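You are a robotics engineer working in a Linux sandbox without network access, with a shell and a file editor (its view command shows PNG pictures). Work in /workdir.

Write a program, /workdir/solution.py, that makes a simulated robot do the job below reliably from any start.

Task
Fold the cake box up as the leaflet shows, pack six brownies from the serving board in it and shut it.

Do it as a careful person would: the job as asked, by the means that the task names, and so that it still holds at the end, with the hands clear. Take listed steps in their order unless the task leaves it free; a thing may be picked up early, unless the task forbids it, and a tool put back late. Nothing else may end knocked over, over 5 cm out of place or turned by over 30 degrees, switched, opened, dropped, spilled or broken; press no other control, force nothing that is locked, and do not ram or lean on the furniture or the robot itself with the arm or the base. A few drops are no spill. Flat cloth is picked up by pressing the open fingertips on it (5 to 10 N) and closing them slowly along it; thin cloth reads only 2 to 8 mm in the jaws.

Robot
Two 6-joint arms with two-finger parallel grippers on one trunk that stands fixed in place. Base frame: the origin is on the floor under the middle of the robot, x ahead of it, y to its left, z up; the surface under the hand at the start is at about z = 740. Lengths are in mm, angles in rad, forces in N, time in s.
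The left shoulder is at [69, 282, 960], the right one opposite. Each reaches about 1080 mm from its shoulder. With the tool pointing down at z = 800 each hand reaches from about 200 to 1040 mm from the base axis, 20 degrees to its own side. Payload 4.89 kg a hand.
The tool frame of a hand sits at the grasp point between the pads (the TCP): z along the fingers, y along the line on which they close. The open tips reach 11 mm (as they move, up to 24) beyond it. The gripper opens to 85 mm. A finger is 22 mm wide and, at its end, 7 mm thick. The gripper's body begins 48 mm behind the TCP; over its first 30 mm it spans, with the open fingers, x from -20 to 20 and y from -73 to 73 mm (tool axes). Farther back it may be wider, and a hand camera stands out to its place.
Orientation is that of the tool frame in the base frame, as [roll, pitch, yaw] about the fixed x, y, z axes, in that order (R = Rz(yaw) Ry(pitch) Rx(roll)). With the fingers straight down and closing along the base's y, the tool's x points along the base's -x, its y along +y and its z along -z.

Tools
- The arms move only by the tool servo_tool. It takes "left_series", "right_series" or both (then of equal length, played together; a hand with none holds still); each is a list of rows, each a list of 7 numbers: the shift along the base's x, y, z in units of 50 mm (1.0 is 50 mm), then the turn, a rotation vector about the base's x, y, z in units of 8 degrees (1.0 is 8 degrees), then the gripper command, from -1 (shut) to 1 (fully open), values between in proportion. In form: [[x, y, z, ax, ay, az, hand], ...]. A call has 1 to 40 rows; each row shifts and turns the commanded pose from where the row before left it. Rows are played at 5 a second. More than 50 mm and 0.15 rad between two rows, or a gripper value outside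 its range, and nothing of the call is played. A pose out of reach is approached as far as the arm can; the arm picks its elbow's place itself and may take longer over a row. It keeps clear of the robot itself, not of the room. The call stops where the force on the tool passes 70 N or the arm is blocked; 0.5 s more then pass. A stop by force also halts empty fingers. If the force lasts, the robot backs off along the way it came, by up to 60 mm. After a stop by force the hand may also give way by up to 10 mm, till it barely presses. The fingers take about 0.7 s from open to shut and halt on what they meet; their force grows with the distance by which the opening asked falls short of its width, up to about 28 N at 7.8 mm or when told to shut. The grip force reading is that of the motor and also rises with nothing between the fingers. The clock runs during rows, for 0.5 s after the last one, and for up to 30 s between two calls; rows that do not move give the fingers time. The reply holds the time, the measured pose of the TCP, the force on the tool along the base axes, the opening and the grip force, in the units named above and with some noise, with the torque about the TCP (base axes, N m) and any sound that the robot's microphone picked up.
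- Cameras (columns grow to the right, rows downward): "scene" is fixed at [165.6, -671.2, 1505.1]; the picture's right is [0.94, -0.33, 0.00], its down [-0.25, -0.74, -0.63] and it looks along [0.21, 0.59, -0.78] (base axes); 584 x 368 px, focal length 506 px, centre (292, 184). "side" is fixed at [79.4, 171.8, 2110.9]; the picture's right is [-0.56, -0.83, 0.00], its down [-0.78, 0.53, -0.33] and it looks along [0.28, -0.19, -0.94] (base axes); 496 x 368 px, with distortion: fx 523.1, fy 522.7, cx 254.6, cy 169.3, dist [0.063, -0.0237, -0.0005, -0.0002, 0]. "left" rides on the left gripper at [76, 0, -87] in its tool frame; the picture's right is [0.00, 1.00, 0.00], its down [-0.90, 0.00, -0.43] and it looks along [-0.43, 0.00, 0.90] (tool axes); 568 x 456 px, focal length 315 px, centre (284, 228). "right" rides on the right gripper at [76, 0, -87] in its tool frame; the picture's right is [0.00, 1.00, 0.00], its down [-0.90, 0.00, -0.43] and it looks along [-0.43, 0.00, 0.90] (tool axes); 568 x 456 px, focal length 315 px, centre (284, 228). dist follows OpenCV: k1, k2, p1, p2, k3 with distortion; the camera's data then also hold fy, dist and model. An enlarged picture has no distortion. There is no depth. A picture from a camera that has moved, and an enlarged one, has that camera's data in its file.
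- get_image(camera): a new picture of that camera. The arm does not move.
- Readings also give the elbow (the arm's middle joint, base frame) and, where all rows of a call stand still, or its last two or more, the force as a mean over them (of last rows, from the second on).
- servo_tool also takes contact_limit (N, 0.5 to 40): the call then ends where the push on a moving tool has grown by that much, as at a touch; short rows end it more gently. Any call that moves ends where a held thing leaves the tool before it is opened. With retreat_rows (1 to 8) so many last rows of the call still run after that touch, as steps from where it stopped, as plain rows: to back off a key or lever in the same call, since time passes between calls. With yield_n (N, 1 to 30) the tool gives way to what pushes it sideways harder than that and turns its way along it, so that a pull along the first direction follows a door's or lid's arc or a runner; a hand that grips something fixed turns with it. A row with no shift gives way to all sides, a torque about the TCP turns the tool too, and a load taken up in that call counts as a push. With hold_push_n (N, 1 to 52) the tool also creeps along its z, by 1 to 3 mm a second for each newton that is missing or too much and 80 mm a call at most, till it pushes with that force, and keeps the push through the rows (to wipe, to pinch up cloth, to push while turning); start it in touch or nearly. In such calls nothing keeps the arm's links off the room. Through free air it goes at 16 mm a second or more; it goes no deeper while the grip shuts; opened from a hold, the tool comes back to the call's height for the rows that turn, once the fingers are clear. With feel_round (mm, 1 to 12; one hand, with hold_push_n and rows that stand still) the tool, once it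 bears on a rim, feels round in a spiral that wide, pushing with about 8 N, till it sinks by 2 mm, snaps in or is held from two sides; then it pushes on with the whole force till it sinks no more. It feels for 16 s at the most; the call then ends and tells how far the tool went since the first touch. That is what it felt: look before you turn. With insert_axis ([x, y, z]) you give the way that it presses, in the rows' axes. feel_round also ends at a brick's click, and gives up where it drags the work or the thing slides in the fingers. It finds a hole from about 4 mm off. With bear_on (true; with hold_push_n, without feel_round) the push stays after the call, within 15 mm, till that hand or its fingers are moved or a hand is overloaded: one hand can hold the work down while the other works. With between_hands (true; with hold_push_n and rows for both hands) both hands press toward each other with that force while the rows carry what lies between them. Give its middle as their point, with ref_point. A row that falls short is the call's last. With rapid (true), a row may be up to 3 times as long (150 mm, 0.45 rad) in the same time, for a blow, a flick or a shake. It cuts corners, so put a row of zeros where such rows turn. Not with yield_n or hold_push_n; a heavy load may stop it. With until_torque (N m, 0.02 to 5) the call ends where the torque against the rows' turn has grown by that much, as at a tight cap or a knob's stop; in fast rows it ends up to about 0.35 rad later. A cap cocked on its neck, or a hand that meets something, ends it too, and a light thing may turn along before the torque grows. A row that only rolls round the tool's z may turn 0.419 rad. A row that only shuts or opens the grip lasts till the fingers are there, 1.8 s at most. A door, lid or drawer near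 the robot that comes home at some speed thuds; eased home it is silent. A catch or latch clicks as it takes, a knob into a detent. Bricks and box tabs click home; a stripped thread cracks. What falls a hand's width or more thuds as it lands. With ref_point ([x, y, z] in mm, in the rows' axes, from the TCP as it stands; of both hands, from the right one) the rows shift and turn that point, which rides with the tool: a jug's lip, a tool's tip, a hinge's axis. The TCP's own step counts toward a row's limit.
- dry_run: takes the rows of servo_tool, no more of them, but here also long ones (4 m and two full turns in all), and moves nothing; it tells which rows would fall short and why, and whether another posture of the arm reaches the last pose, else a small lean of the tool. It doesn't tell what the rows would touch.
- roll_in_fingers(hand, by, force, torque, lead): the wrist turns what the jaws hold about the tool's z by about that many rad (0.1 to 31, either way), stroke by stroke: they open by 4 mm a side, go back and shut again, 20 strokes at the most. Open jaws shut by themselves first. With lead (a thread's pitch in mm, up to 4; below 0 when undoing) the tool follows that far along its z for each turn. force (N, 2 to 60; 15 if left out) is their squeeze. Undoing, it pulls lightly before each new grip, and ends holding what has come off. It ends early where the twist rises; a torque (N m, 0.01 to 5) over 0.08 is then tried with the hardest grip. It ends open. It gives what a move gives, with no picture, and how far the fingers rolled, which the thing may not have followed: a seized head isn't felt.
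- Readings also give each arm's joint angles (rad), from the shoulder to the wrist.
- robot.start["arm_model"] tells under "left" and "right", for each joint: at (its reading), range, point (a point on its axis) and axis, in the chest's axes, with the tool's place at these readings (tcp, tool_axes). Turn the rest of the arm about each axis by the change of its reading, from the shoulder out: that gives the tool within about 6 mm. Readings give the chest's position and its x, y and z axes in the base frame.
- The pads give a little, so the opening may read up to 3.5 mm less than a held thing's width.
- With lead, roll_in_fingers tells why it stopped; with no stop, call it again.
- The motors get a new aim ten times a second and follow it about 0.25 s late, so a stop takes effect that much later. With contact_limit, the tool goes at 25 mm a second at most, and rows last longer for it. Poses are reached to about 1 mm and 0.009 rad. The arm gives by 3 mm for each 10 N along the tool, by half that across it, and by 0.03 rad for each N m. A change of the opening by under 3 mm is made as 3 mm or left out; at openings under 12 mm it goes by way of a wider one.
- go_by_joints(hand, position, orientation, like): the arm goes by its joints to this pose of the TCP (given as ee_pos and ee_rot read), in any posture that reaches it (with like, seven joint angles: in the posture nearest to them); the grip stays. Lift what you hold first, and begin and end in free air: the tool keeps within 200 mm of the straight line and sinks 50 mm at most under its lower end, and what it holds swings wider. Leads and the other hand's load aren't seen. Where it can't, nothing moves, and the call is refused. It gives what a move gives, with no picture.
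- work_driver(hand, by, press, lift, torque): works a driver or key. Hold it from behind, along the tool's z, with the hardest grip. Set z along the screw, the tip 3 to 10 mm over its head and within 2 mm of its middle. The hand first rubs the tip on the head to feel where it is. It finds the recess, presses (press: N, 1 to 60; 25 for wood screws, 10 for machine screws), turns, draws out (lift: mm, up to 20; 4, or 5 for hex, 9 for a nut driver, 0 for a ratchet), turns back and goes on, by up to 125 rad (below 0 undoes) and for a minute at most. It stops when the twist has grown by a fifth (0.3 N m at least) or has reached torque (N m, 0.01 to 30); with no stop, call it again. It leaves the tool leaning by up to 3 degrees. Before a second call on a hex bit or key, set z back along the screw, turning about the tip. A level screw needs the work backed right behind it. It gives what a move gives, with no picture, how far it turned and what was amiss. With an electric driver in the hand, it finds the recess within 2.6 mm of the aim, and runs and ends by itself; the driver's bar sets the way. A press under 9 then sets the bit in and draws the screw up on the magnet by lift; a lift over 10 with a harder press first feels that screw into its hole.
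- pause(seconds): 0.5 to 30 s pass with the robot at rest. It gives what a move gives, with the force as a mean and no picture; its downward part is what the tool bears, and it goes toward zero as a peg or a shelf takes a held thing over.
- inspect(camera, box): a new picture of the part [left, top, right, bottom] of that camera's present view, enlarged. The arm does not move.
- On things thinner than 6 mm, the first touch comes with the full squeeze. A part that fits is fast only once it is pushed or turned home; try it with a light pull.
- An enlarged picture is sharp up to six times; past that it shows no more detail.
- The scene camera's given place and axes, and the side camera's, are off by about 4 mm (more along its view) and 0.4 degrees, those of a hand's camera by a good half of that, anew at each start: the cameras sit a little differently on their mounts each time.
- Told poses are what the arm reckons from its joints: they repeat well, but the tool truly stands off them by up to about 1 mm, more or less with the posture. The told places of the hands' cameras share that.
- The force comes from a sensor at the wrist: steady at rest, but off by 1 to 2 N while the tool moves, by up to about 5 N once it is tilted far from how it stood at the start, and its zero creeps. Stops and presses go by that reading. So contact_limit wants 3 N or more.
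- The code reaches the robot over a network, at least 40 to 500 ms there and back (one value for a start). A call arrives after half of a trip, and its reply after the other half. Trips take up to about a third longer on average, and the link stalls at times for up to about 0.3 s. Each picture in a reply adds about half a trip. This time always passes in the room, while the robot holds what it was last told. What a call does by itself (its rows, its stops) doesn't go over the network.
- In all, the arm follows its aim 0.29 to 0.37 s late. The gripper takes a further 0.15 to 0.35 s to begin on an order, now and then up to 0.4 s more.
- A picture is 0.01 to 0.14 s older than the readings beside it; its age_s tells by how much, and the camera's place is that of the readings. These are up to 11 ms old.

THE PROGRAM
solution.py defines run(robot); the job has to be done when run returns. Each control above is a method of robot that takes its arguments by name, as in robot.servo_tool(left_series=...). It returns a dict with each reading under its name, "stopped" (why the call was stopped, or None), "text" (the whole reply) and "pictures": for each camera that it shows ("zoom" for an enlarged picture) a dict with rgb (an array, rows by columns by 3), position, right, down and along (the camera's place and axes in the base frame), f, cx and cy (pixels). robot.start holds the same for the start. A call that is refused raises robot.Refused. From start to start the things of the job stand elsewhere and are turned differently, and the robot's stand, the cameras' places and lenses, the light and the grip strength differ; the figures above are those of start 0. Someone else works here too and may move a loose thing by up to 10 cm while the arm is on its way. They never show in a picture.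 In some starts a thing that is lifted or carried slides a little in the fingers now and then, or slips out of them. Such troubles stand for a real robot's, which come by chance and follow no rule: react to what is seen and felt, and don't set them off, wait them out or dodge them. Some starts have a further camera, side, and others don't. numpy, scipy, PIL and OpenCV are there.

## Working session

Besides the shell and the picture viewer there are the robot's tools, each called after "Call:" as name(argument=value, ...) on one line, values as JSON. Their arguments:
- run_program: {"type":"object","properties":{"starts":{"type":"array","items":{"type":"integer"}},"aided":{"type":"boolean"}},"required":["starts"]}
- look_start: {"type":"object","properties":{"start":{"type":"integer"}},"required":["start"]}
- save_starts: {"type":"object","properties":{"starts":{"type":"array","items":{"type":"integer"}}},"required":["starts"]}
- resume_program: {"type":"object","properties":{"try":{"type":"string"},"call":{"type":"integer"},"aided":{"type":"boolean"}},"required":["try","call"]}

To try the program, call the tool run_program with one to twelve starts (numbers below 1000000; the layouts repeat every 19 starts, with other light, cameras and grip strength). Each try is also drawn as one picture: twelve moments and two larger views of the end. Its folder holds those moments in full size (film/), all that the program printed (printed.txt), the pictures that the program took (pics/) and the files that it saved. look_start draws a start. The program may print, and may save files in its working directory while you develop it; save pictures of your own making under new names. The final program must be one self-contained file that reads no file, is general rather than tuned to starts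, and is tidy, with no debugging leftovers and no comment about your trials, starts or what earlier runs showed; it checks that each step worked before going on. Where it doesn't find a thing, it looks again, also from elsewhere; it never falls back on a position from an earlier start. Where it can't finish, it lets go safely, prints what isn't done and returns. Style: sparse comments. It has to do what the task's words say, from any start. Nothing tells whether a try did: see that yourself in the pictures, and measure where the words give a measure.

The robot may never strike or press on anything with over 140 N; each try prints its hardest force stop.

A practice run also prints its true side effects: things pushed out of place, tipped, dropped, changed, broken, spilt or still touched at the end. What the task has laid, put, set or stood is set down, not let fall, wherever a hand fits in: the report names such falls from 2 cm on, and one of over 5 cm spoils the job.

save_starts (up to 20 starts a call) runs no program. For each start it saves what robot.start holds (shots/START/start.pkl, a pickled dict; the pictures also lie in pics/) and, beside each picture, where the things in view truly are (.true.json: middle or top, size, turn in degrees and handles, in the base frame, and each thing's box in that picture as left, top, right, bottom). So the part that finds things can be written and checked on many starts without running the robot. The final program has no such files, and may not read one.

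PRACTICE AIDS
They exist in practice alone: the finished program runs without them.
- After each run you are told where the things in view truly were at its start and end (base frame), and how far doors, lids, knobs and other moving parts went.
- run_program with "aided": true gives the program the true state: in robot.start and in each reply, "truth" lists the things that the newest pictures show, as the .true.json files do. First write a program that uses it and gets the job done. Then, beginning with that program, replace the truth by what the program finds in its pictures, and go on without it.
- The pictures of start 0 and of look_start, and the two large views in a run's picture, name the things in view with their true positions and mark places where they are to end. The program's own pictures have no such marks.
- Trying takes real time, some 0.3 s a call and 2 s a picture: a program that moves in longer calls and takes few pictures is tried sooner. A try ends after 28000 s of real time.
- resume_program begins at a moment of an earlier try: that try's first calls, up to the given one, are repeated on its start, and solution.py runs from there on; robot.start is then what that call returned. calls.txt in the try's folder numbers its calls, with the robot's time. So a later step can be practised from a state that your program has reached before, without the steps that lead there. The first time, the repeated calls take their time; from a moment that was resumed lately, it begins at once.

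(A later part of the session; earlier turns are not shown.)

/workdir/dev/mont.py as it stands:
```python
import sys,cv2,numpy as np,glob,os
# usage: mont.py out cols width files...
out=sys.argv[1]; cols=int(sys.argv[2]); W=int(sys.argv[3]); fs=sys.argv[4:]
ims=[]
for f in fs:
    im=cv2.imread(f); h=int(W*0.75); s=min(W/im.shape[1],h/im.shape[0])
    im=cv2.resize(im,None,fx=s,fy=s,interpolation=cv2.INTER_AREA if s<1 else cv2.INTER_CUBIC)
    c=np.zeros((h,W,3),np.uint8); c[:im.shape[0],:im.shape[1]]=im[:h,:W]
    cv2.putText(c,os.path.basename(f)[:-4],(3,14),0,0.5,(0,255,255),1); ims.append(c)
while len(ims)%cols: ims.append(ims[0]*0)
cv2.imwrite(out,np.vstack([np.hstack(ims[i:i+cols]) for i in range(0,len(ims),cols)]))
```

Call:
run_program(starts=[200,201,202,203,204,205,206,207,208,209])

```text
start 200: the program ran to its end; ended at 909 s after 360 calls; force stops 0; side effects: none; picture: runs/134_start200/film.png
truly, at the start (base frame, mm): cake box middle [617.0, 173.0, 742.0], turned -67.0 degrees; brownie middle [739.0, 24.0, 759.0], turned 43.0 degrees; cake box inside top [619.0, 173.0, 743.0], turned -67.0 degrees; brownie middle [788.0, 77.0, 759.0], turned 47.0 degrees; brownie middle [690.0, -28.0, 759.0], turned 50.0 degrees; brownie middle [635.0, -75.0, 759.0], turned 46.0 degrees; brownie middle [536.0, -180.0, 759.0], turned 48.0 degrees; brownie middle [585.0, -127.0, 759.0], turned 41.0 degrees; cake box left side middle [578.0, 266.0, 742.0], turned to -0.0 degrees (shut 90.0, open 0.0); cake box left front ear middle [479.0, 224.0, 742.0], turned to -0.0 degrees (shut 90.0, open 0.0); cake box left back ear middle [675.0, 307.0, 742.0], turned to 0.0 degrees (shut 90.0, open 0.0); cake box front wall middle [519.0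, 132.0, 742.0], turned to -0.0 degrees (shut 90.0, open 0.0); cake box back wall middle [715.0, 214.0, 742.0], turned to -0.1 degrees (shut 90.0, open 0.0); cake box wall top middle [498.0, 123.0, 742.0], turned to 0.0 degrees (shut 90.0, open 0.0); cake box inner wall middle [478.0, 114.0, 742.0], turned to 0.0 degrees (shut 90.0, open 0.0); leaflet middle [760.0, -199.0, 873.0], turned -136.0 degrees
truly, at the end (base frame, mm): cake box middle [528.0, 90.0, 741.0], turned -47.0 degrees; brownie middle [475.0, 103.0, 754.0], turned 43.0 degrees; cake box inside top [530.0, 91.0, 743.0], turned -47.0 degrees; brownie middle [506.0, 71.0, 754.0], turned 43.0 degrees; brownie middle [538.0, 36.0, 754.0], turned 43.0 degrees; brownie middle [519.0, 145.0, 754.0], turned 43.0 degrees; brownie middle [551.0, 112.0, 754.0], turned 43.0 degrees; brownie middle [581.0, 80.0, 754.0], turned 43.0 degrees; cake box left back ear middle [548.0, 191.0, 761.0], turned to 89.3 degrees (shut 90.0, open 0.0); cake box left lid wing middle [480.0, 149.0, 764.0], turned to 92.4 degrees (shut 90.0, open 0.0); cake box left side middle [472.0, 150.0, 761.0], turned to 89.2 degrees (shut 90.0, open 0.0); leaflet middle [760.0, -199.0, 873.0], turned -136.0 degrees; cake box back wall middle [592.0, 150.0, 761.0], turned to 86.8 degrees (shut 90.0, open 0.0); cake box lid middle [534.0, 95.0, 779.0], turned to 94.1 degrees (shut 90.0, open 0.0); cake box right front ear middle [507.0, -9.0, 761.0], turned to 89.5 degrees (shut 90.0, open 0.0)
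truly, parts that move: cake box left side turns from 90 (shut) to 0 (open) degrees: -0 at the start, -0 to 155.6 on the way, 89.2 at the end; cake box left front ear turns from 90 (shut) to 0 (open) degrees: -0 at the start, -61.8 to 162.7 on the way, 89.5 at the end; cake box left back ear turns from 90 (shut) to 0 (open) degrees: 0 at the start, -61.8 to 156.6 on the way, 89.3 at the end; cake box front wall turns from 90 (shut) to 0 (open) degrees: -0 at the start, -0.1 to 90.5 on the way, 89.2 at the end; cake box back wall turns from 90 (shut) to 0 (open) degrees: -0.1 at the start, -0.3 to 90.6 on the way, 86.8 at the end; cake box wall top turns from 90 (shut) to 0 (open) degrees: 0 at the start, 0 to 107.7 on the way, 90.9 at the end; cake box inner wall turns from 90 (shut) to 0 (open) degrees: 0 at the start, -1.3 to 109.3 on the way, 88 at the end; cake box right front ear turns from 90 (shut) to 0 (open) degrees: -0 at the start, -59 to 152.5 on the way, 89.5 at the end
The box is folded, packed with six brownies and shut.

start 201: the program ran to its end; ended at 985 s after 357 calls; force stops 0; side effects: none; picture: runs/134_start201/film.png
truly, at the start (base frame, mm): cake box middle [423.0, -108.0, 741.0], turned -147.0 degrees; brownie middle [634.0, 181.0, 759.0], turned -83.0 degrees; cake box inside top [424.0, -109.0, 743.0], turned -147.0 degrees; brownie middle [664.0, -178.0, 759.0], turned -84.0 degrees; brownie middle [648.0, -35.0, 759.0], turned -81.0 degrees; brownie middle [649.0, 37.0, 759.0], turned -85.0 degrees; brownie middle [656.0, -107.0, 759.0], turned -88.0 degrees; brownie middle [642.0, 109.0, 759.0], turned -90.0 degrees; serving board middle [651.0, 1.0, 744.0], turned -86.0 degrees; snowman head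 middle [653.0, 413.0, 767.0], turned -90.0 degrees; leaflet middle [858.0, -21.0, 873.0], turned -80.0 degrees; fir tree middle [749.0, 438.0, 790.0], turned -90.0 degrees; fence panel middle [705.0, 438.0, 766.0], turned -90.0 degrees; cake box lid flap middle [590.0, -361.0, 741.0], turned to 0.0 degrees (shut 90.0, open 0.0); cake box lid middle [537.0, -281.0, 741.0], turned to 0.0 degrees (shut 90.0, open 0.0); cake box left lid wing middle [615.0, -232.0, 741.0], turned to 0.0 degrees (shut 90.0, open 0.0)
truly, at the end (base frame, mm): cake box middle [459.0, -1.0, 741.0], turned -176.0 degrees; brownie middle [411.0, 24.0, 754.0], turned -87.0 degrees; cake box inside top [459.0, -3.0, 743.0], turned -176.0 degrees; brownie middle [457.0, 27.0, 754.0], turned -87.0 degrees; brownie middle [503.0, 30.0, 754.0], turned -86.0 degrees; brownie middle [415.0, -36.0, 754.0], turned -86.0 degrees; brownie middle [461.0, -32.0, 754.0], turned -87.0 degrees; brownie middle [507.0, -29.0, 754.0], turned -86.0 degrees; snowman head middle [653.0, 413.0, 767.0], turned -90.0 degrees; wafer roll middle [594.0, 485.0, 762.0], turned 0.0 degrees; snowman body middle [653.0, 463.0, 766.0], turned -90.0 degrees; cake box wall top middle [454.0, 82.0, 780.0], turned to 94.3 degrees (shut 90.0, open 0.0); candy stick middle [653.0, 511.0, 776.0], turned -90.0 degrees; cake box back wall middle [464.0, -89.0, 761.0], turned to 86.8 degrees (shut 90.0, open 0.0); cake box front wall middle [453.0, 86.0, 761.0], turned to 89.3 degrees (shut 90.0, open 0.0); cake box right back ear middle [405.0, -88.0, 761.0], turned to 89.2 degrees (shut 90.0, open 0.0)
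truly, parts that move: cake box lid flap turns from 90 (shut) to 0 (open) degrees: 0 at the start, 0 to 103.1 on the way, 85.5 at the end; cake box lid turns from 90 (shut) to 0 (open) degrees: 0 at the start, -0.6 to 93.8 on the way, 93.8 at the end; cake box left lid wing turns from 90 (shut) to 0 (open) degrees: 0 at the start, 0 to 172 on the way, 93.6 at the end; cake box right lid wing turns from 90 (shut) to 0 (open) degrees: 0 at the start, 0 to 172 on the way, 93.5 at the end; cake box back wall turns from 90 (shut) to 0 (open) degrees: -0 at the start, -0.5 to 90.6 on the way, 86.8 at the end; cake box left back ear turns from 90 (shut) to 0 (open) degrees: 0 at the start, -43.3 to 153.8 on the way, 89.2 at the end; cake box right back ear turns from 90 (shut) to 0 (open) degrees: 0 at the start, -33.6 to 153.3 on the way, 89.2 at the end; cake box left front ear turns from 90 (shut) to 0 (open) degrees: 0 at the start, -43.4 to 157.9 on the way, 89.5 at the end
The box is folded, packed with six brownies and shut.

start 202: the program ran to its end; ended at 905 s after 355 calls; force stops 0; side effects: none; picture: runs/134_start202/film.png
truly, at the start (base frame, mm): cake box middle [529.0, -12.0, 741.0], turned 113.0 degrees; brownie middle [822.0, 1.0, 759.0], turned -129.0 degrees; cake box inside top [528.0, -13.0, 743.0], turned 113.0 degrees; brownie middle [677.0, -160.0, 759.0], turned -127.0 degrees; brownie middle [776.0, -55.0, 759.0], turned -136.0 degrees; brownie middle [730.0, -110.0, 759.0], turned -131.0 degrees; brownie middle [585.0, -270.0, 759.0], turned -130.0 degrees; brownie middle [631.0, -215.0, 759.0], turned -134.0 degrees; leaflet middle [798.0, -289.0, 873.0], turned -138.0 degrees; cake box right front ear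 middle [589.0, 123.0, 741.0], turned to 0.0 degrees (shut 90.0, open 0.0); cake box left back ear middle [471.0, -146.0, 741.0], turned to 0.0 degrees (shut 90.0, open 0.0); cake box left side middle [568.0, -105.0, 741.0], turned to 0.0 degrees (shut 90.0, open 0.0); cake box right side middle [490.0, 81.0, 741.0], turned to 0.0 degrees (shut 90.0, open 0.0); cake box left lid wing middle [371.0, -178.0, 741.0], turned to 0.0 degrees (shut 90.0, open 0.0); serving board middle [705.0, -136.0, 744.0], turned -132.0 degrees; cake box front wall middle [627.0, 29.0, 741.0], turned to -0.0 degrees (shut 90.0, open 0.0)
truly, at the end (base frame, mm): cake box middle [661.0, 114.0, 741.0], turned 141.0 degrees; brownie middle [643.0, 165.0, 754.0], turned -129.0 degrees; cake box inside top [660.0, 113.0, 743.0], turned 141.0 degrees; brownie middle [680.0, 135.0, 754.0], turned -129.0 degrees; brownie middle [715.0, 106.0, 754.0], turned -129.0 degrees; brownie middle [605.0, 118.0, 754.0], turned -129.0 degrees; brownie middle [641.0, 88.0, 754.0], turned -129.0 degrees; brownie middle [676.0, 59.0, 754.0], turned -129.0 degrees; leaflet middle [798.0, -289.0, 873.0], turned -138.0 degrees
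truly, parts that move: cake box right front ear turns from 90 (shut) to 0 (open) degrees: 0 at the start, -50.4 to 159.4 on the way, 89.5 at the end; cake box left back ear turns from 90 (shut) to 0 (open) degrees: 0 at the start, -42.4 to 157.5 on the way, 89.2 at the end; cake box left side turns from 90 (shut) to 0 (open) degrees: 0 at the start, 0 to 150.4 on the way, 89.1 at the end; cake box right side turns from 90 (shut) to 0 (open) degrees: 0 at the start, 0 to 152.3 on the way, 89.1 at the end; cake box left lid wing turns from 90 (shut) to 0 (open) degrees: 0 at the start, 0 to 172 on the way, 92.6 at the end; cake box front wall turns from 90 (shut) to 0 (open) degrees: -0 at the start, -0.1 to 91.3 on the way, 89.2 at the end; cake box left front ear turns from 90 (shut) to 0 (open) degrees: 0 at the start, -42.4 to 156.4 on the way, 89.5 at the end; cake box back wall turns from 90 (shut) to 0 (open) degrees: -0 at the start, -0.1 to 90.6 on the way, 86.8 at the end
The box is folded, packed with six brownies and shut.

start 203: the program ran to its end; ended at 918 s after 355 calls; force stops 0; side effects: none; picture: runs/134_start203/film.png
truly, at the start (base frame, mm): cake box middle [742.0, 198.0, 741.0], turned 135.0 degrees; brownie middle [747.0, -111.0, 759.0], turned -129.0 degrees; cake box inside top [741.0, 197.0, 743.0], turned 135.0 degrees; brownie middle [981.0, 162.0, 759.0], turned -128.0 degrees; brownie middle [838.0, 1.0, 759.0], turned -126.0 degrees; brownie middle [935.0, 107.0, 759.0], turned -135.0 degrees; brownie middle [890.0, 51.0, 759.0], turned -130.0 degrees; brownie middle [792.0, -55.0, 759.0], turned -133.0 degrees; cake box right front ear middle [747.0, 345.0, 741.0], turned to 0.0 degrees (shut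 90.0, open 0.0); cake box right side middle [671.0, 269.0, 741.0], turned to 0.0 degrees (shut 90.0, open 0.0); cake box front wall middle [817.0, 273.0, 741.0], turned to -0.0 degrees (shut 90.0, open 0.0); cake box wall top middle [834.0, 289.0, 741.0], turned to 0.0 degrees (shut 90.0, open 0.0); cake box inner wall middle [849.0, 305.0, 741.0], turned to 0.0 degrees (shut 90.0, open 0.0); cake box right back ear middle [596.0, 194.0, 741.0], turned to 0.0 degrees (shut 90.0, open 0.0); cake box lid flap middle [528.0, -17.0, 741.0], turned to 0.0 degrees (shut 90.0, open 0.0); cake box left front ear middle [890.0, 203.0, 741.0], turned to 0.0 degrees (shut 90.0, open 0.0)
truly, at the end (base frame, mm): cake box middle [724.0, 166.0, 741.0], turned 140.0 degrees; brownie middle [709.0, 218.0, 754.0], turned -130.0 degrees; cake box inside top [723.0, 165.0, 743.0], turned 140.0 degrees; brownie middle [744.0, 189.0, 754.0], turned -130.0 degrees; brownie middle [779.0, 161.0, 754.0], turned -130.0 degrees; brownie middle [670.0, 173.0, 754.0], turned -130.0 degrees; brownie middle [706.0, 141.0, 754.0], turned -130.0 degrees; brownie middle [739.0, 114.0, 754.0], turned -129.0 degrees
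truly, parts that move: cake box right front ear turns from 90 (shut) to 0 (open) degrees: 0 at the start, -28.4 to 155.8 on the way, 89.5 at the end; cake box right side turns from 90 (shut) to 0 (open) degrees: 0 at the start, 0 to 146.8 on the way, 89.2 at the end; cake box front wall turns from 90 (shut) to 0 (open) degrees: -0 at the start, -0.1 to 91.2 on the way, 89.2 at the end; cake box wall top turns from 90 (shut) to 0 (open) degrees: 0 at the start, 0 to 97.2 on the way, 92.2 at the end; cake box inner wall turns from 90 (shut) to 0 (open) degrees: 0 at the start, -2.3 to 108.9 on the way, 86.8 at the end; cake box right back ear turns from 90 (shut) to 0 (open) degrees: 0 at the start, -28.4 to 157.9 on the way, 89.2 at the end; cake box lid flap turns from 90 (shut) to 0 (open) degrees: 0 at the start, 0 to 107.6 on the way, 85.3 at the end; cake box left front ear turns from 90 (shut) to 0 (open) degrees: 0 at the start, -27.7 to 155.3 on the way, 89.5 at the end
The box is folded, packed with six brownies and shut.

start 204: the program ran to its end; ended at 1055 s after 353 calls; force stops 0; side effects: none; picture: runs/134_start204/film.png
truly, at the start (base frame, mm): cake box middle [582.0, -19.0, 741.0], turned 129.0 degrees; brownie middle [696.0, -143.0, 759.0], turned -135.0 degrees; cake box inside top [581.0, -20.0, 743.0], turned 129.0 degrees; brownie middle [589.0, -240.0, 759.0], turned -138.0 degrees; brownie middle [796.0, -40.0, 759.0], turned -133.0 degrees; brownie middle [640.0, -188.0, 759.0], turned -131.0 degrees; brownie middle [746.0, -91.0, 759.0], turned -140.0 degrees; brownie middle [539.0, -292.0, 759.0], turned -134.0 degrees; cake box front wall middle [664.0, 49.0, 741.0], turned to -0.0 degrees (shut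 90.0, open 0.0); cake box wall top middle [682.0, 63.0, 741.0], turned to 0.0 degrees (shut 90.0, open 0.0); cake box inner wall middle [700.0, 78.0, 741.0], turned to 0.0 degrees (shut 90.0, open 0.0); cake box right front ear middle [601.0, 128.0, 741.0], turned to 0.0 degrees (shut 90.0, open 0.0); cake box right side middle [518.0, 60.0, 741.0], turned to 0.0 degrees (shut 90.0, open 0.0); cake box left front ear middle [729.0, -29.0, 741.0], turned to 0.0 degrees (shut 90.0, open 0.0); cake box left side middle [646.0, -97.0, 741.0], turned to 0.0 degrees (shut 90.0, open 0.0); leaflet middle [853.0, -301.0, 873.0], turned -126.0 degrees
truly, at the end (base frame, mm): cake box middle [660.0, 97.0, 741.0], turned 136.0 degrees; brownie middle [647.0, 149.0, 754.0], turned -134.0 degrees; cake box inside top [659.0, 96.0, 743.0], turned 136.0 degrees; brownie middle [680.0, 117.0, 754.0], turned -134.0 degrees; brownie middle [713.0, 86.0, 754.0], turned -134.0 degrees; brownie middle [604.0, 107.0, 754.0], turned -134.0 degrees; brownie middle [639.0, 75.0, 754.0], turned -134.0 degrees; brownie middle [671.0, 43.0, 754.0], turned -134.0 degrees; serving board middle [669.0, -168.0, 744.0], turned -137.0 degrees
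truly, parts that move: cake box front wall turns from 90 (shut) to 0 (open) degrees: -0 at the start, -0 to 91.1 on the way, 89.2 at the end; cake box wall top turns from 90 (shut) to 0 (open) degrees: 0 at the start, 0 to 108.4 on the way, 92.1 at the end; cake box inner wall turns from 90 (shut) to 0 (open) degrees: 0 at the start, -1.9 to 109.5 on the way, 86.9 at the end; cake box right front ear turns from 90 (shut) to 0 (open) degrees: 0 at the start, -51.6 to 159.9 on the way, 89.5 at the end; cake box right side turns from 90 (shut) to 0 (open) degrees: 0 at the start, 0 to 152.6 on the way, 89.2 at the end; cake box left front ear turns from 90 (shut) to 0 (open) degrees: 0 at the start, -26.7 to 155.9 on the way, 89.5 at the end; cake box left side turns from 90 (shut) to 0 (open) degrees: 0 at the start, 0 to 145.9 on the way, 89.2 at the end; cake box left lid wing turns from 90 (shut) to 0 (open) degrees: 0 at the start, 0 to 172 on the way, 93.6 at the end
The box is folded, packed with six brownies and shut.

start 205: the program ran to its end; ended at 1043 s after 353 calls; force stops 0; side effects: none; picture: runs/134_start205/film.png
truly, at the start (base frame, mm): cake box middle [693.0, 57.0, 742.0], turned 135.0 degrees; brownie middle [793.0, -106.0, 759.0], turned -131.0 degrees; cake box inside top [692.0, 56.0, 743.0], turned 135.0 degrees; brownie middle [695.0, -212.0, 759.0], turned -134.0 degrees; brownie middle [650.0, -267.0, 759.0], turned -130.0 degrees; brownie middle [741.0, -156.0, 759.0], turned -127.0 degrees; brownie middle [884.0, 6.0, 759.0], turned -129.0 degrees; brownie middle [839.0, -50.0, 759.0], turned -136.0 degrees; cake box right side middle [622.0, 129.0, 742.0], turned to -0.0 degrees (shut 90.0, open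 0.0); cake box right back ear middle [547.0, 55.0, 742.0], turned to 0.0 degrees (shut 90.0, open 0.0); cake box right front ear middle [699.0, 204.0, 742.0], turned to -0.0 degrees (shut 90.0, open 0.0); cake box left lid wing middle [608.0, -156.0, 741.0], turned to 0.0 degrees (shut 90.0, open 0.0); cake box lid flap middle [476.0, -156.0, 741.0], turned to 0.0 degrees (shut 90.0, open 0.0); cake box right lid wing middle [479.0, -25.0, 741.0], turned to 0.0 degrees (shut 90.0, open 0.0); cake box back wall middle [617.0, -18.0, 742.0], turned to -0.1 degrees (shut 90.0, open 0.0); cake box lid middle [545.0, -88.0, 741.0], turned to 0.1 degrees (shut 90.0, open 0.0)
truly, at the end (base frame, mm): cake box middle [682.0, 71.0, 741.0], turned 140.0 degrees; brownie middle [665.0, 122.0, 754.0], turned -130.0 degrees; cake box inside top [681.0, 69.0, 743.0], turned 140.0 degrees; brownie middle [698.0, 92.0, 754.0], turned -130.0 degrees; brownie middle [735.0, 64.0, 754.0], turned -130.0 degrees; brownie middle [626.0, 77.0, 754.0], turned -130.0 degrees; brownie middle [661.0, 48.0, 754.0], turned -130.0 degrees; brownie middle [698.0, 17.0, 754.0], turned -130.0 degrees
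truly, parts that move: cake box right side turns from 90 (shut) to 0 (open) degrees: -0 at the start, -0 to 147.2 on the way, 89.3 at the end; cake box right back ear turns from 90 (shut) to 0 (open) degrees: 0 at the start, -30.2 to 156.3 on the way, 89.2 at the end; cake box right front ear turns from 90 (shut) to 0 (open) degrees: -0 at the start, -30.2 to 157.4 on the way, 89.5 at the end; cake box left lid wing turns from 90 (shut) to 0 (open) degrees: 0 at the start, 0 to 172 on the way, 93.8 at the end; cake box lid flap turns from 90 (shut) to 0 (open) degrees: 0 at the start, 0 to 97.7 on the way, 84.8 at the end; cake box right lid wing turns from 90 (shut) to 0 (open) degrees: 0 at the start, 0 to 172 on the way, 93.4 at the end; cake box back wall turns from 90 (shut) to 0 (open) degrees: -0.1 at the start, -0.1 to 90.6 on the way, 86.9 at the end; cake box lid turns from 90 (shut) to 0 (open) degrees: 0.1 at the start, -0.5 to 94.5 on the way, 94.5 at the end
The box is folded, packed with six brownies and shut.

start 206: the program ran to its end; ended at 877 s after 353 calls; force stops 0; side effects: none; picture: runs/134_start206/film.png
truly, at the start (base frame, mm): cake box middle [670.0, 213.0, 742.0], turned -47.0 degrees; brownie middle [837.0, 91.0, 759.0], turned -138.0 degrees; cake box inside top [671.0, 214.0, 743.0], turned -47.0 degrees; brownie middle [639.0, -117.0, 759.0], turned -132.0 degrees; brownie middle [885.0, 145.0, 759.0], turned -131.0 degrees; brownie middle [687.0, -64.0, 759.0], turned -136.0 degrees; brownie middle [735.0, -10.0, 759.0], turned -129.0 degrees; brownie middle [789.0, 38.0, 759.0], turned -133.0 degrees; cake box left front ear middle [523.0, 213.0, 742.0], turned to -0.0 degrees (shut 90.0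, open 0.0); cake box left side middle [601.0, 287.0, 742.0], turned to -0.0 degrees (shut 90.0, open 0.0); cake box front wall middle [593.0, 140.0, 742.0], turned to -0.0 degrees (shut 90.0, open 0.0); cake box wall top middle [576.0, 125.0, 742.0], turned to 0.0 degrees (shut 90.0, open 0.0); cake box inner wall middle [560.0, 109.0, 742.0], turned to 0.0 degrees (shut 90.0, open 0.0); cake box left back ear middle [678.0, 359.0, 742.0], turned to 0.0 degrees (shut 90.0, open 0.0); cake box right front ear middle [661.0, 66.0, 742.0], turned to -0.0 degrees (shut 90.0, open 0.0); cake box back wall middle [747.0, 286.0, 742.0], turned to -0.1 degrees (shut 90.0, open 0.0)
truly, at the end (base frame, mm): cake box middle [602.0, 128.0, 741.0], turned -45.0 degrees; brownie middle [548.0, 139.0, 754.0], turned -135.0 degrees; cake box inside top [603.0, 129.0, 743.0], turned -45.0 degrees; brownie middle [580.0, 107.0, 754.0], turned -135.0 degrees; brownie middle [613.0, 74.0, 754.0], turned -135.0 degrees; brownie middle [590.0, 182.0, 754.0], turned -134.0 degrees; brownie middle [625.0, 149.0, 754.0], turned -135.0 degrees; brownie middle [656.0, 117.0, 754.0], turned -135.0 degrees; cake box left back ear middle [618.0, 229.0, 761.0], turned to 89.2 degrees (shut 90.0, open 0.0); cake box left lid wing middle [551.0, 185.0, 765.0], turned to 92.3 degrees (shut 90.0, open 0.0); cake box left side middle [543.0, 186.0, 761.0], turned to 89.1 degrees (shut 90.0, open 0.0)
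truly, parts that move: cake box left front ear turns from 90 (shut) to 0 (open) degrees: -0 at the start, -33.7 to 156 on the way, 89.5 at the end; cake box left side turns from 90 (shut) to 0 (open) degrees: -0 at the start, -0 to 148 on the way, 89.1 at the end; cake box front wall turns from 90 (shut) to 0 (open) degrees: -0 at the start, -0.1 to 90.9 on the way, 89.2 at the end; cake box wall top turns from 90 (shut) to 0 (open) degrees: 0 at the start, 0 to 101.8 on the way, 91.1 at the end; cake box inner wall turns from 90 (shut) to 0 (open) degrees: 0 at the start, -1.9 to 104.1 on the way, 87.9 at the end; cake box left back ear turns from 90 (shut) to 0 (open) degrees: 0 at the start, -33.6 to 156.8 on the way, 89.2 at the end; cake box right front ear turns from 90 (shut) to 0 (open) degrees: -0 at the start, -41.6 to 154 on the way, 89.5 at the end; cake box back wall turns from 90 (shut) to 0 (open) degrees: -0.1 at the start, -0.1 to 90.6 on the way, 86.8 at the end
The box is folded, packed with six brownies and shut.

start 207: the program ran to its end; ended at 1031 s after 401 calls; force stops 0; side effects: none; picture: runs/134_start207/film.png
truly, at the start (base frame, mm): cake box middle [638.0, 193.0, 741.0], turned 146.0 degrees; brownie middle [771.0, 7.0, 759.0], turned -137.0 degrees; cake box inside top [637.0, 192.0, 743.0], turned 146.0 degrees; brownie middle [626.0, -152.0, 759.0], turned -135.0 degrees; brownie middle [818.0, 62.0, 759.0], turned -130.0 degrees; brownie middle [725.0, -48.0, 759.0], turned -132.0 degrees; brownie middle [672.0, -97.0, 759.0], turned -128.0 degrees; brownie middle [579.0, -207.0, 759.0], turned -131.0 degrees; cake box right side middle [554.0, 250.0, 741.0], turned to 0.0 degrees (shut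 90.0, open 0.0); cake box right back ear middle [495.0, 163.0, 741.0], turned to 0.0 degrees (shut 90.0, open 0.0); cake box back wall middle [578.0, 105.0, 741.0], turned to -0.0 degrees (shut 90.0, open 0.0); cake box right front ear middle [615.0, 339.0, 741.0], turned to 0.0 degrees (shut 90.0, open 0.0); cake box front wall middle [698.0, 281.0, 741.0], turned to -0.0 degrees (shut 90.0, open 0.0); cake box lid flap middle [467.0, -58.0, 741.0], turned to 0.0 degrees (shut 90.0, open 0.0); cake box left side middle [722.0, 136.0, 741.0], turned to 0.0 degrees (shut 90.0, open 0.0); cake box wall top middle [711.0, 300.0, 741.0], turned to 0.0 degrees (shut 90.0, open 0.0)
truly, at the end (base frame, mm): cake box middle [627.0, 141.0, 741.0], turned 140.0 degrees; brownie middle [612.0, 194.0, 754.0], turned -131.0 degrees; cake box inside top [626.0, 140.0, 743.0], turned 140.0 degrees; brownie middle [647.0, 164.0, 754.0], turned -131.0 degrees; brownie middle [681.0, 133.0, 754.0], turned -130.0 degrees; brownie middle [572.0, 147.0, 754.0], turned -130.0 degrees; brownie middle [606.0, 117.0, 754.0], turned -131.0 degrees; brownie middle [640.0, 87.0, 754.0], turned -131.0 degrees; cake box right front ear middle [637.0, 242.0, 761.0], turned to 89.5 degrees (shut 90.0, open 0.0); cake box right side middle [564.0, 194.0, 761.0], turned to 89.2 degrees (shut 90.0, open 0.0); cake box right lid wing middle [565.0, 187.0, 765.0], turned to 92.5 degrees (shut 90.0, open 0.0)
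truly, parts that move: cake box right side turns from 90 (shut) to 0 (open) degrees: 0 at the start, 0 to 147.1 on the way, 89.2 at the end; cake box right back ear turns from 90 (shut) to 0 (open) degrees: 0 at the start, -29.3 to 152 on the way, 89.2 at the end; cake box back wall turns from 90 (shut) to 0 (open) degrees: -0 at the start, -0.1 to 90.6 on the way, 86.8 at the end; cake box right front ear turns from 90 (shut) to 0 (open) degrees: 0 at the start, -29.4 to 158.6 on the way, 89.5 at the end; cake box front wall turns from 90 (shut) to 0 (open) degrees: -0 at the start, -0.1 to 91.2 on the way, 89.2 at the end; cake box lid flap turns from 90 (shut) to 0 (open) degrees: 0 at the start, 0 to 101.9 on the way, 85.4 at the end; cake box left side turns from 90 (shut) to 0 (open) degrees: 0 at the start, 0 to 147.3 on the way, 89.2 at the end; cake box wall top turns from 90 (shut) to 0 (open) degrees: 0 at the start, 0 to 101.3 on the way, 92.4 at the end
The box is folded, packed with six brownies and shut.

start 208: the program ran to its end; ended at 910 s after 354 calls; force stops 0; side effects: none; picture: runs/134_start208/film.png
truly, at the start (base frame, mm): cake box middle [719.0, 202.0, 742.0], turned 123.0 degrees; brownie middle [907.0, 145.0, 759.0], turned -133.0 degrees; cake box inside top [717.0, 201.0, 743.0], turned 123.0 degrees; brownie middle [650.0, -108.0, 759.0], turned -134.0 degrees; brownie middle [750.0, -4.0, 759.0], turned -131.0 degrees; brownie middle [857.0, 93.0, 759.0], turned -140.0 degrees; brownie middle [807.0, 41.0, 759.0], turned -135.0 degrees; brownie middle [700.0, -56.0, 759.0], turned -138.0 degrees; cake box right side middle [664.0, 287.0, 742.0], turned to -0.0 degrees (shut 90.0, open 0.0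); cake box right back ear middle [575.0, 229.0, 742.0], turned to 0.0 degrees (shut 90.0, open 0.0); cake box right front ear middle [754.0, 345.0, 742.0], turned to -0.0 degrees (shut 90.0, open 0.0); cake box left lid wing middle [593.0, 11.0, 741.0], turned to 0.0 degrees (shut 90.0, open 0.0); cake box right lid wing middle [493.0, 165.0, 742.0], turned to 0.0 degrees (shut 90.0, open 0.0); cake box lid flap middle [464.0, 37.0, 742.0], turned to 0.0 degrees (shut 90.0, open 0.0); cake box back wall middle [630.0, 144.0, 742.0], turned to -0.1 degrees (shut 90.0, open 0.0); cake box front wall middle [808.0, 260.0, 742.0], turned to -0.1 degrees (shut 90.0, open 0.0)
truly, at the end (base frame, mm): cake box middle [653.0, 166.0, 741.0], turned 136.0 degrees; brownie middle [642.0, 221.0, 754.0], turned -134.0 degrees; cake box inside top [652.0, 165.0, 743.0], turned 136.0 degrees; brownie middle [674.0, 189.0, 754.0], turned -134.0 degrees; brownie middle [708.0, 157.0, 754.0], turned -134.0 degrees; brownie middle [598.0, 178.0, 754.0], turned -134.0 degrees; brownie middle [632.0, 145.0, 754.0], turned -134.0 degrees; brownie middle [665.0, 113.0, 754.0], turned -134.0 degrees; cake box right side middle [594.0, 223.0, 761.0], turned to 89.3 degrees (shut 90.0, open 0.0); cake box right lid wing middle [595.0, 216.0, 764.0], turned to 92.4 degrees (shut 90.0, open 0.0); cake box right front ear middle [670.0, 266.0, 761.0], turned to 89.5 degrees (shut 90.0, open 0.0)
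truly, parts that move: cake box right side turns from 90 (shut) to 0 (open) degrees: -0 at the start, -0 to 151.6 on the way, 89.3 at the end; cake box right back ear turns from 90 (shut) to 0 (open) degrees: 0 at the start, -47.3 to 155.3 on the way, 89.2 at the end; cake box right front ear turns from 90 (shut) to 0 (open) degrees: -0 at the start, -47.3 to 159.2 on the way, 89.5 at the end; cake box left lid wing turns from 90 (shut) to 0 (open) degrees: 0 at the start, 0 to 172 on the way, 92.7 at the end; cake box right lid wing turns from 90 (shut) to 0 (open) degrees: 0 at the start, 0 to 172 on the way, 92.4 at the end; cake box lid flap turns from 90 (shut) to 0 (open) degrees: 0 at the start, 0 to 107.3 on the way, 85.1 at the end; cake box back wall turns from 90 (shut) to 0 (open) degrees: -0.1 at the start, -0.1 to 90.6 on the way, 86.8 at the end; cake box front wall turns from 90 (shut) to 0 (open) degrees: -0.1 at the start, -0.1 to 91.3 on the way, 89.2 at the end
The box is folded, packed with six brownies and shut.

start 209: the program ran to its end; ended at 889 s after 381 calls; force stops 0; side effects: none; picture: runs/134_start209/film.png
truly, at the start (base frame, mm): cake box middle [374.0, -56.0, 742.0], turned 175.0 degrees; brownie middle [551.0, 113.0, 759.0], turned -96.0 degrees; cake box inside top [373.0, -57.0, 743.0], turned 175.0 degrees; brownie middle [552.0, 40.0, 759.0], turned -91.0 degrees; brownie middle [551.0, 185.0, 759.0], turned -89.0 degrees; brownie middle [545.0, -175.0, 759.0], turned -90.0 degrees; brownie middle [544.0, -31.0, 759.0], turned -87.0 degrees; brownie middle [544.0, -103.0, 759.0], turned -94.0 degrees; cake box left back ear middle [465.0, -170.0, 742.0], turned to 0.0 degrees (shut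 90.0, open 0.0); cake box left lid wing middle [446.0, -273.0, 741.0], turned to 0.0 degrees (shut 90.0, open 0.0); leaflet middle [737.0, -6.0, 873.0], turned -89.0 degrees; cake box left side middle [474.0, -65.0, 742.0], turned to -0.0 degrees (shut 90.0, open 0.0); cake box left front ear middle [484.0, 42.0, 742.0], turned to -0.0 degrees (shut 90.0, open 0.0); cake box lid middle [355.0, -262.0, 741.0], turned to 0.1 degrees (shut 90.0, open 0.0); cake box inner wall middle [387.0, 95.0, 742.0], turned to 0.0 degrees (shut 90.0, open 0.0); serving board middle [550.0, 5.0, 744.0], turned -92.0 degrees
truly, at the end (base frame, mm): cake box middle [353.0, 61.0, 741.0], turned -179.0 degrees; brownie middle [306.0, 92.0, 754.0], turned -89.0 degrees; cake box inside top [353.0, 60.0, 743.0], turned -179.0 degrees; brownie middle [353.0, 91.0, 754.0], turned -89.0 degrees; brownie middle [399.0, 92.0, 754.0], turned -89.0 degrees; brownie middle [307.0, 29.0, 754.0], turned -89.0 degrees; brownie middle [354.0, 30.0, 754.0], turned -89.0 degrees; brownie middle [400.0, 31.0, 754.0], turned -89.0 degrees; snowman head middle [553.0, 413.0, 767.0], turned -90.0 degrees; cake box wall top middle [352.0, 145.0, 780.0], turned to 91.5 degrees (shut 90.0, open 0.0); cake box left front ear middle [410.0, 145.0, 761.0], turned to 89.5 degrees (shut 90.0, open 0.0); snowman body middle [553.0, 463.0, 766.0], turned -90.0 degrees; wafer roll middle [495.0, 485.0, 762.0], turned 0.0 degrees; cake box front wall middle [352.0, 148.0, 761.0], turned to 89.2 degrees (shut 90.0, open 0.0); cake box inner wall middle [352.0, 141.0, 761.0], turned to 87.5 degrees (shut 90.0, open 0.0); cake box lid flap middle [352.0, 137.0, 763.0], turned to 85.4 degrees (shut 90.0, open 0.0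)
truly, parts that move: cake box left back ear turns from 90 (shut) to 0 (open) degrees: 0 at the start, -38.3 to 154.9 on the way, 89.2 at the end; cake box left lid wing turns from 90 (shut) to 0 (open) degrees: 0 at the start, 0 to 172 on the way, 92.2 at the end; cake box left side turns from 90 (shut) to 0 (open) degrees: -0 at the start, -0 to 149.3 on the way, 89.1 at the end; cake box left front ear turns from 90 (shut) to 0 (open) degrees: -0 at the start, -38.4 to 153 on the way, 89.5 at the end; cake box lid turns from 90 (shut) to 0 (open) degrees: 0.1 at the start, -1.1 to 93.9 on the way, 93.9 at the end; cake box inner wall turns from 90 (shut) to 0 (open) degrees: 0 at the start, -2 to 107.1 on the way, 87.5 at the end; cake box back wall turns from 90 (shut) to 0 (open) degrees: -0.1 at the start, -0.2 to 90.6 on the way, 86.8 at the end; cake box lid flap turns from 90 (shut) to 0 (open) degrees: -0 at the start, -0 to 104.5 on the way, 85.4 at the end
The box is folded, packed with six brownies and shut.
```

```bash
cd /workdir && cmp solution.py dev/sol_134.py && echo same && wc -l solution.py && mkdir -p /tmp/ends && rm -f /tmp/ends/*; for d in runs/134_start*; do cp $(ls $d/pics/*.png | tail -1) /tmp/ends/$(basename $d).png; done; python dev/mont.py /tmp/ends.png 4 400 /tmp/ends/*.png; ls /tmp/ends; ls runs/134_start200
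```

```text
same
1271 solution.py
134_start200.png
134_start201.png
134_start202.png
134_start203.png
134_start204.png
134_start205.png
134_start206.png
134_start207.png
134_start208.png
134_start209.png
calls.txt
film
film.png
pics
printed.txt
solution.py
```

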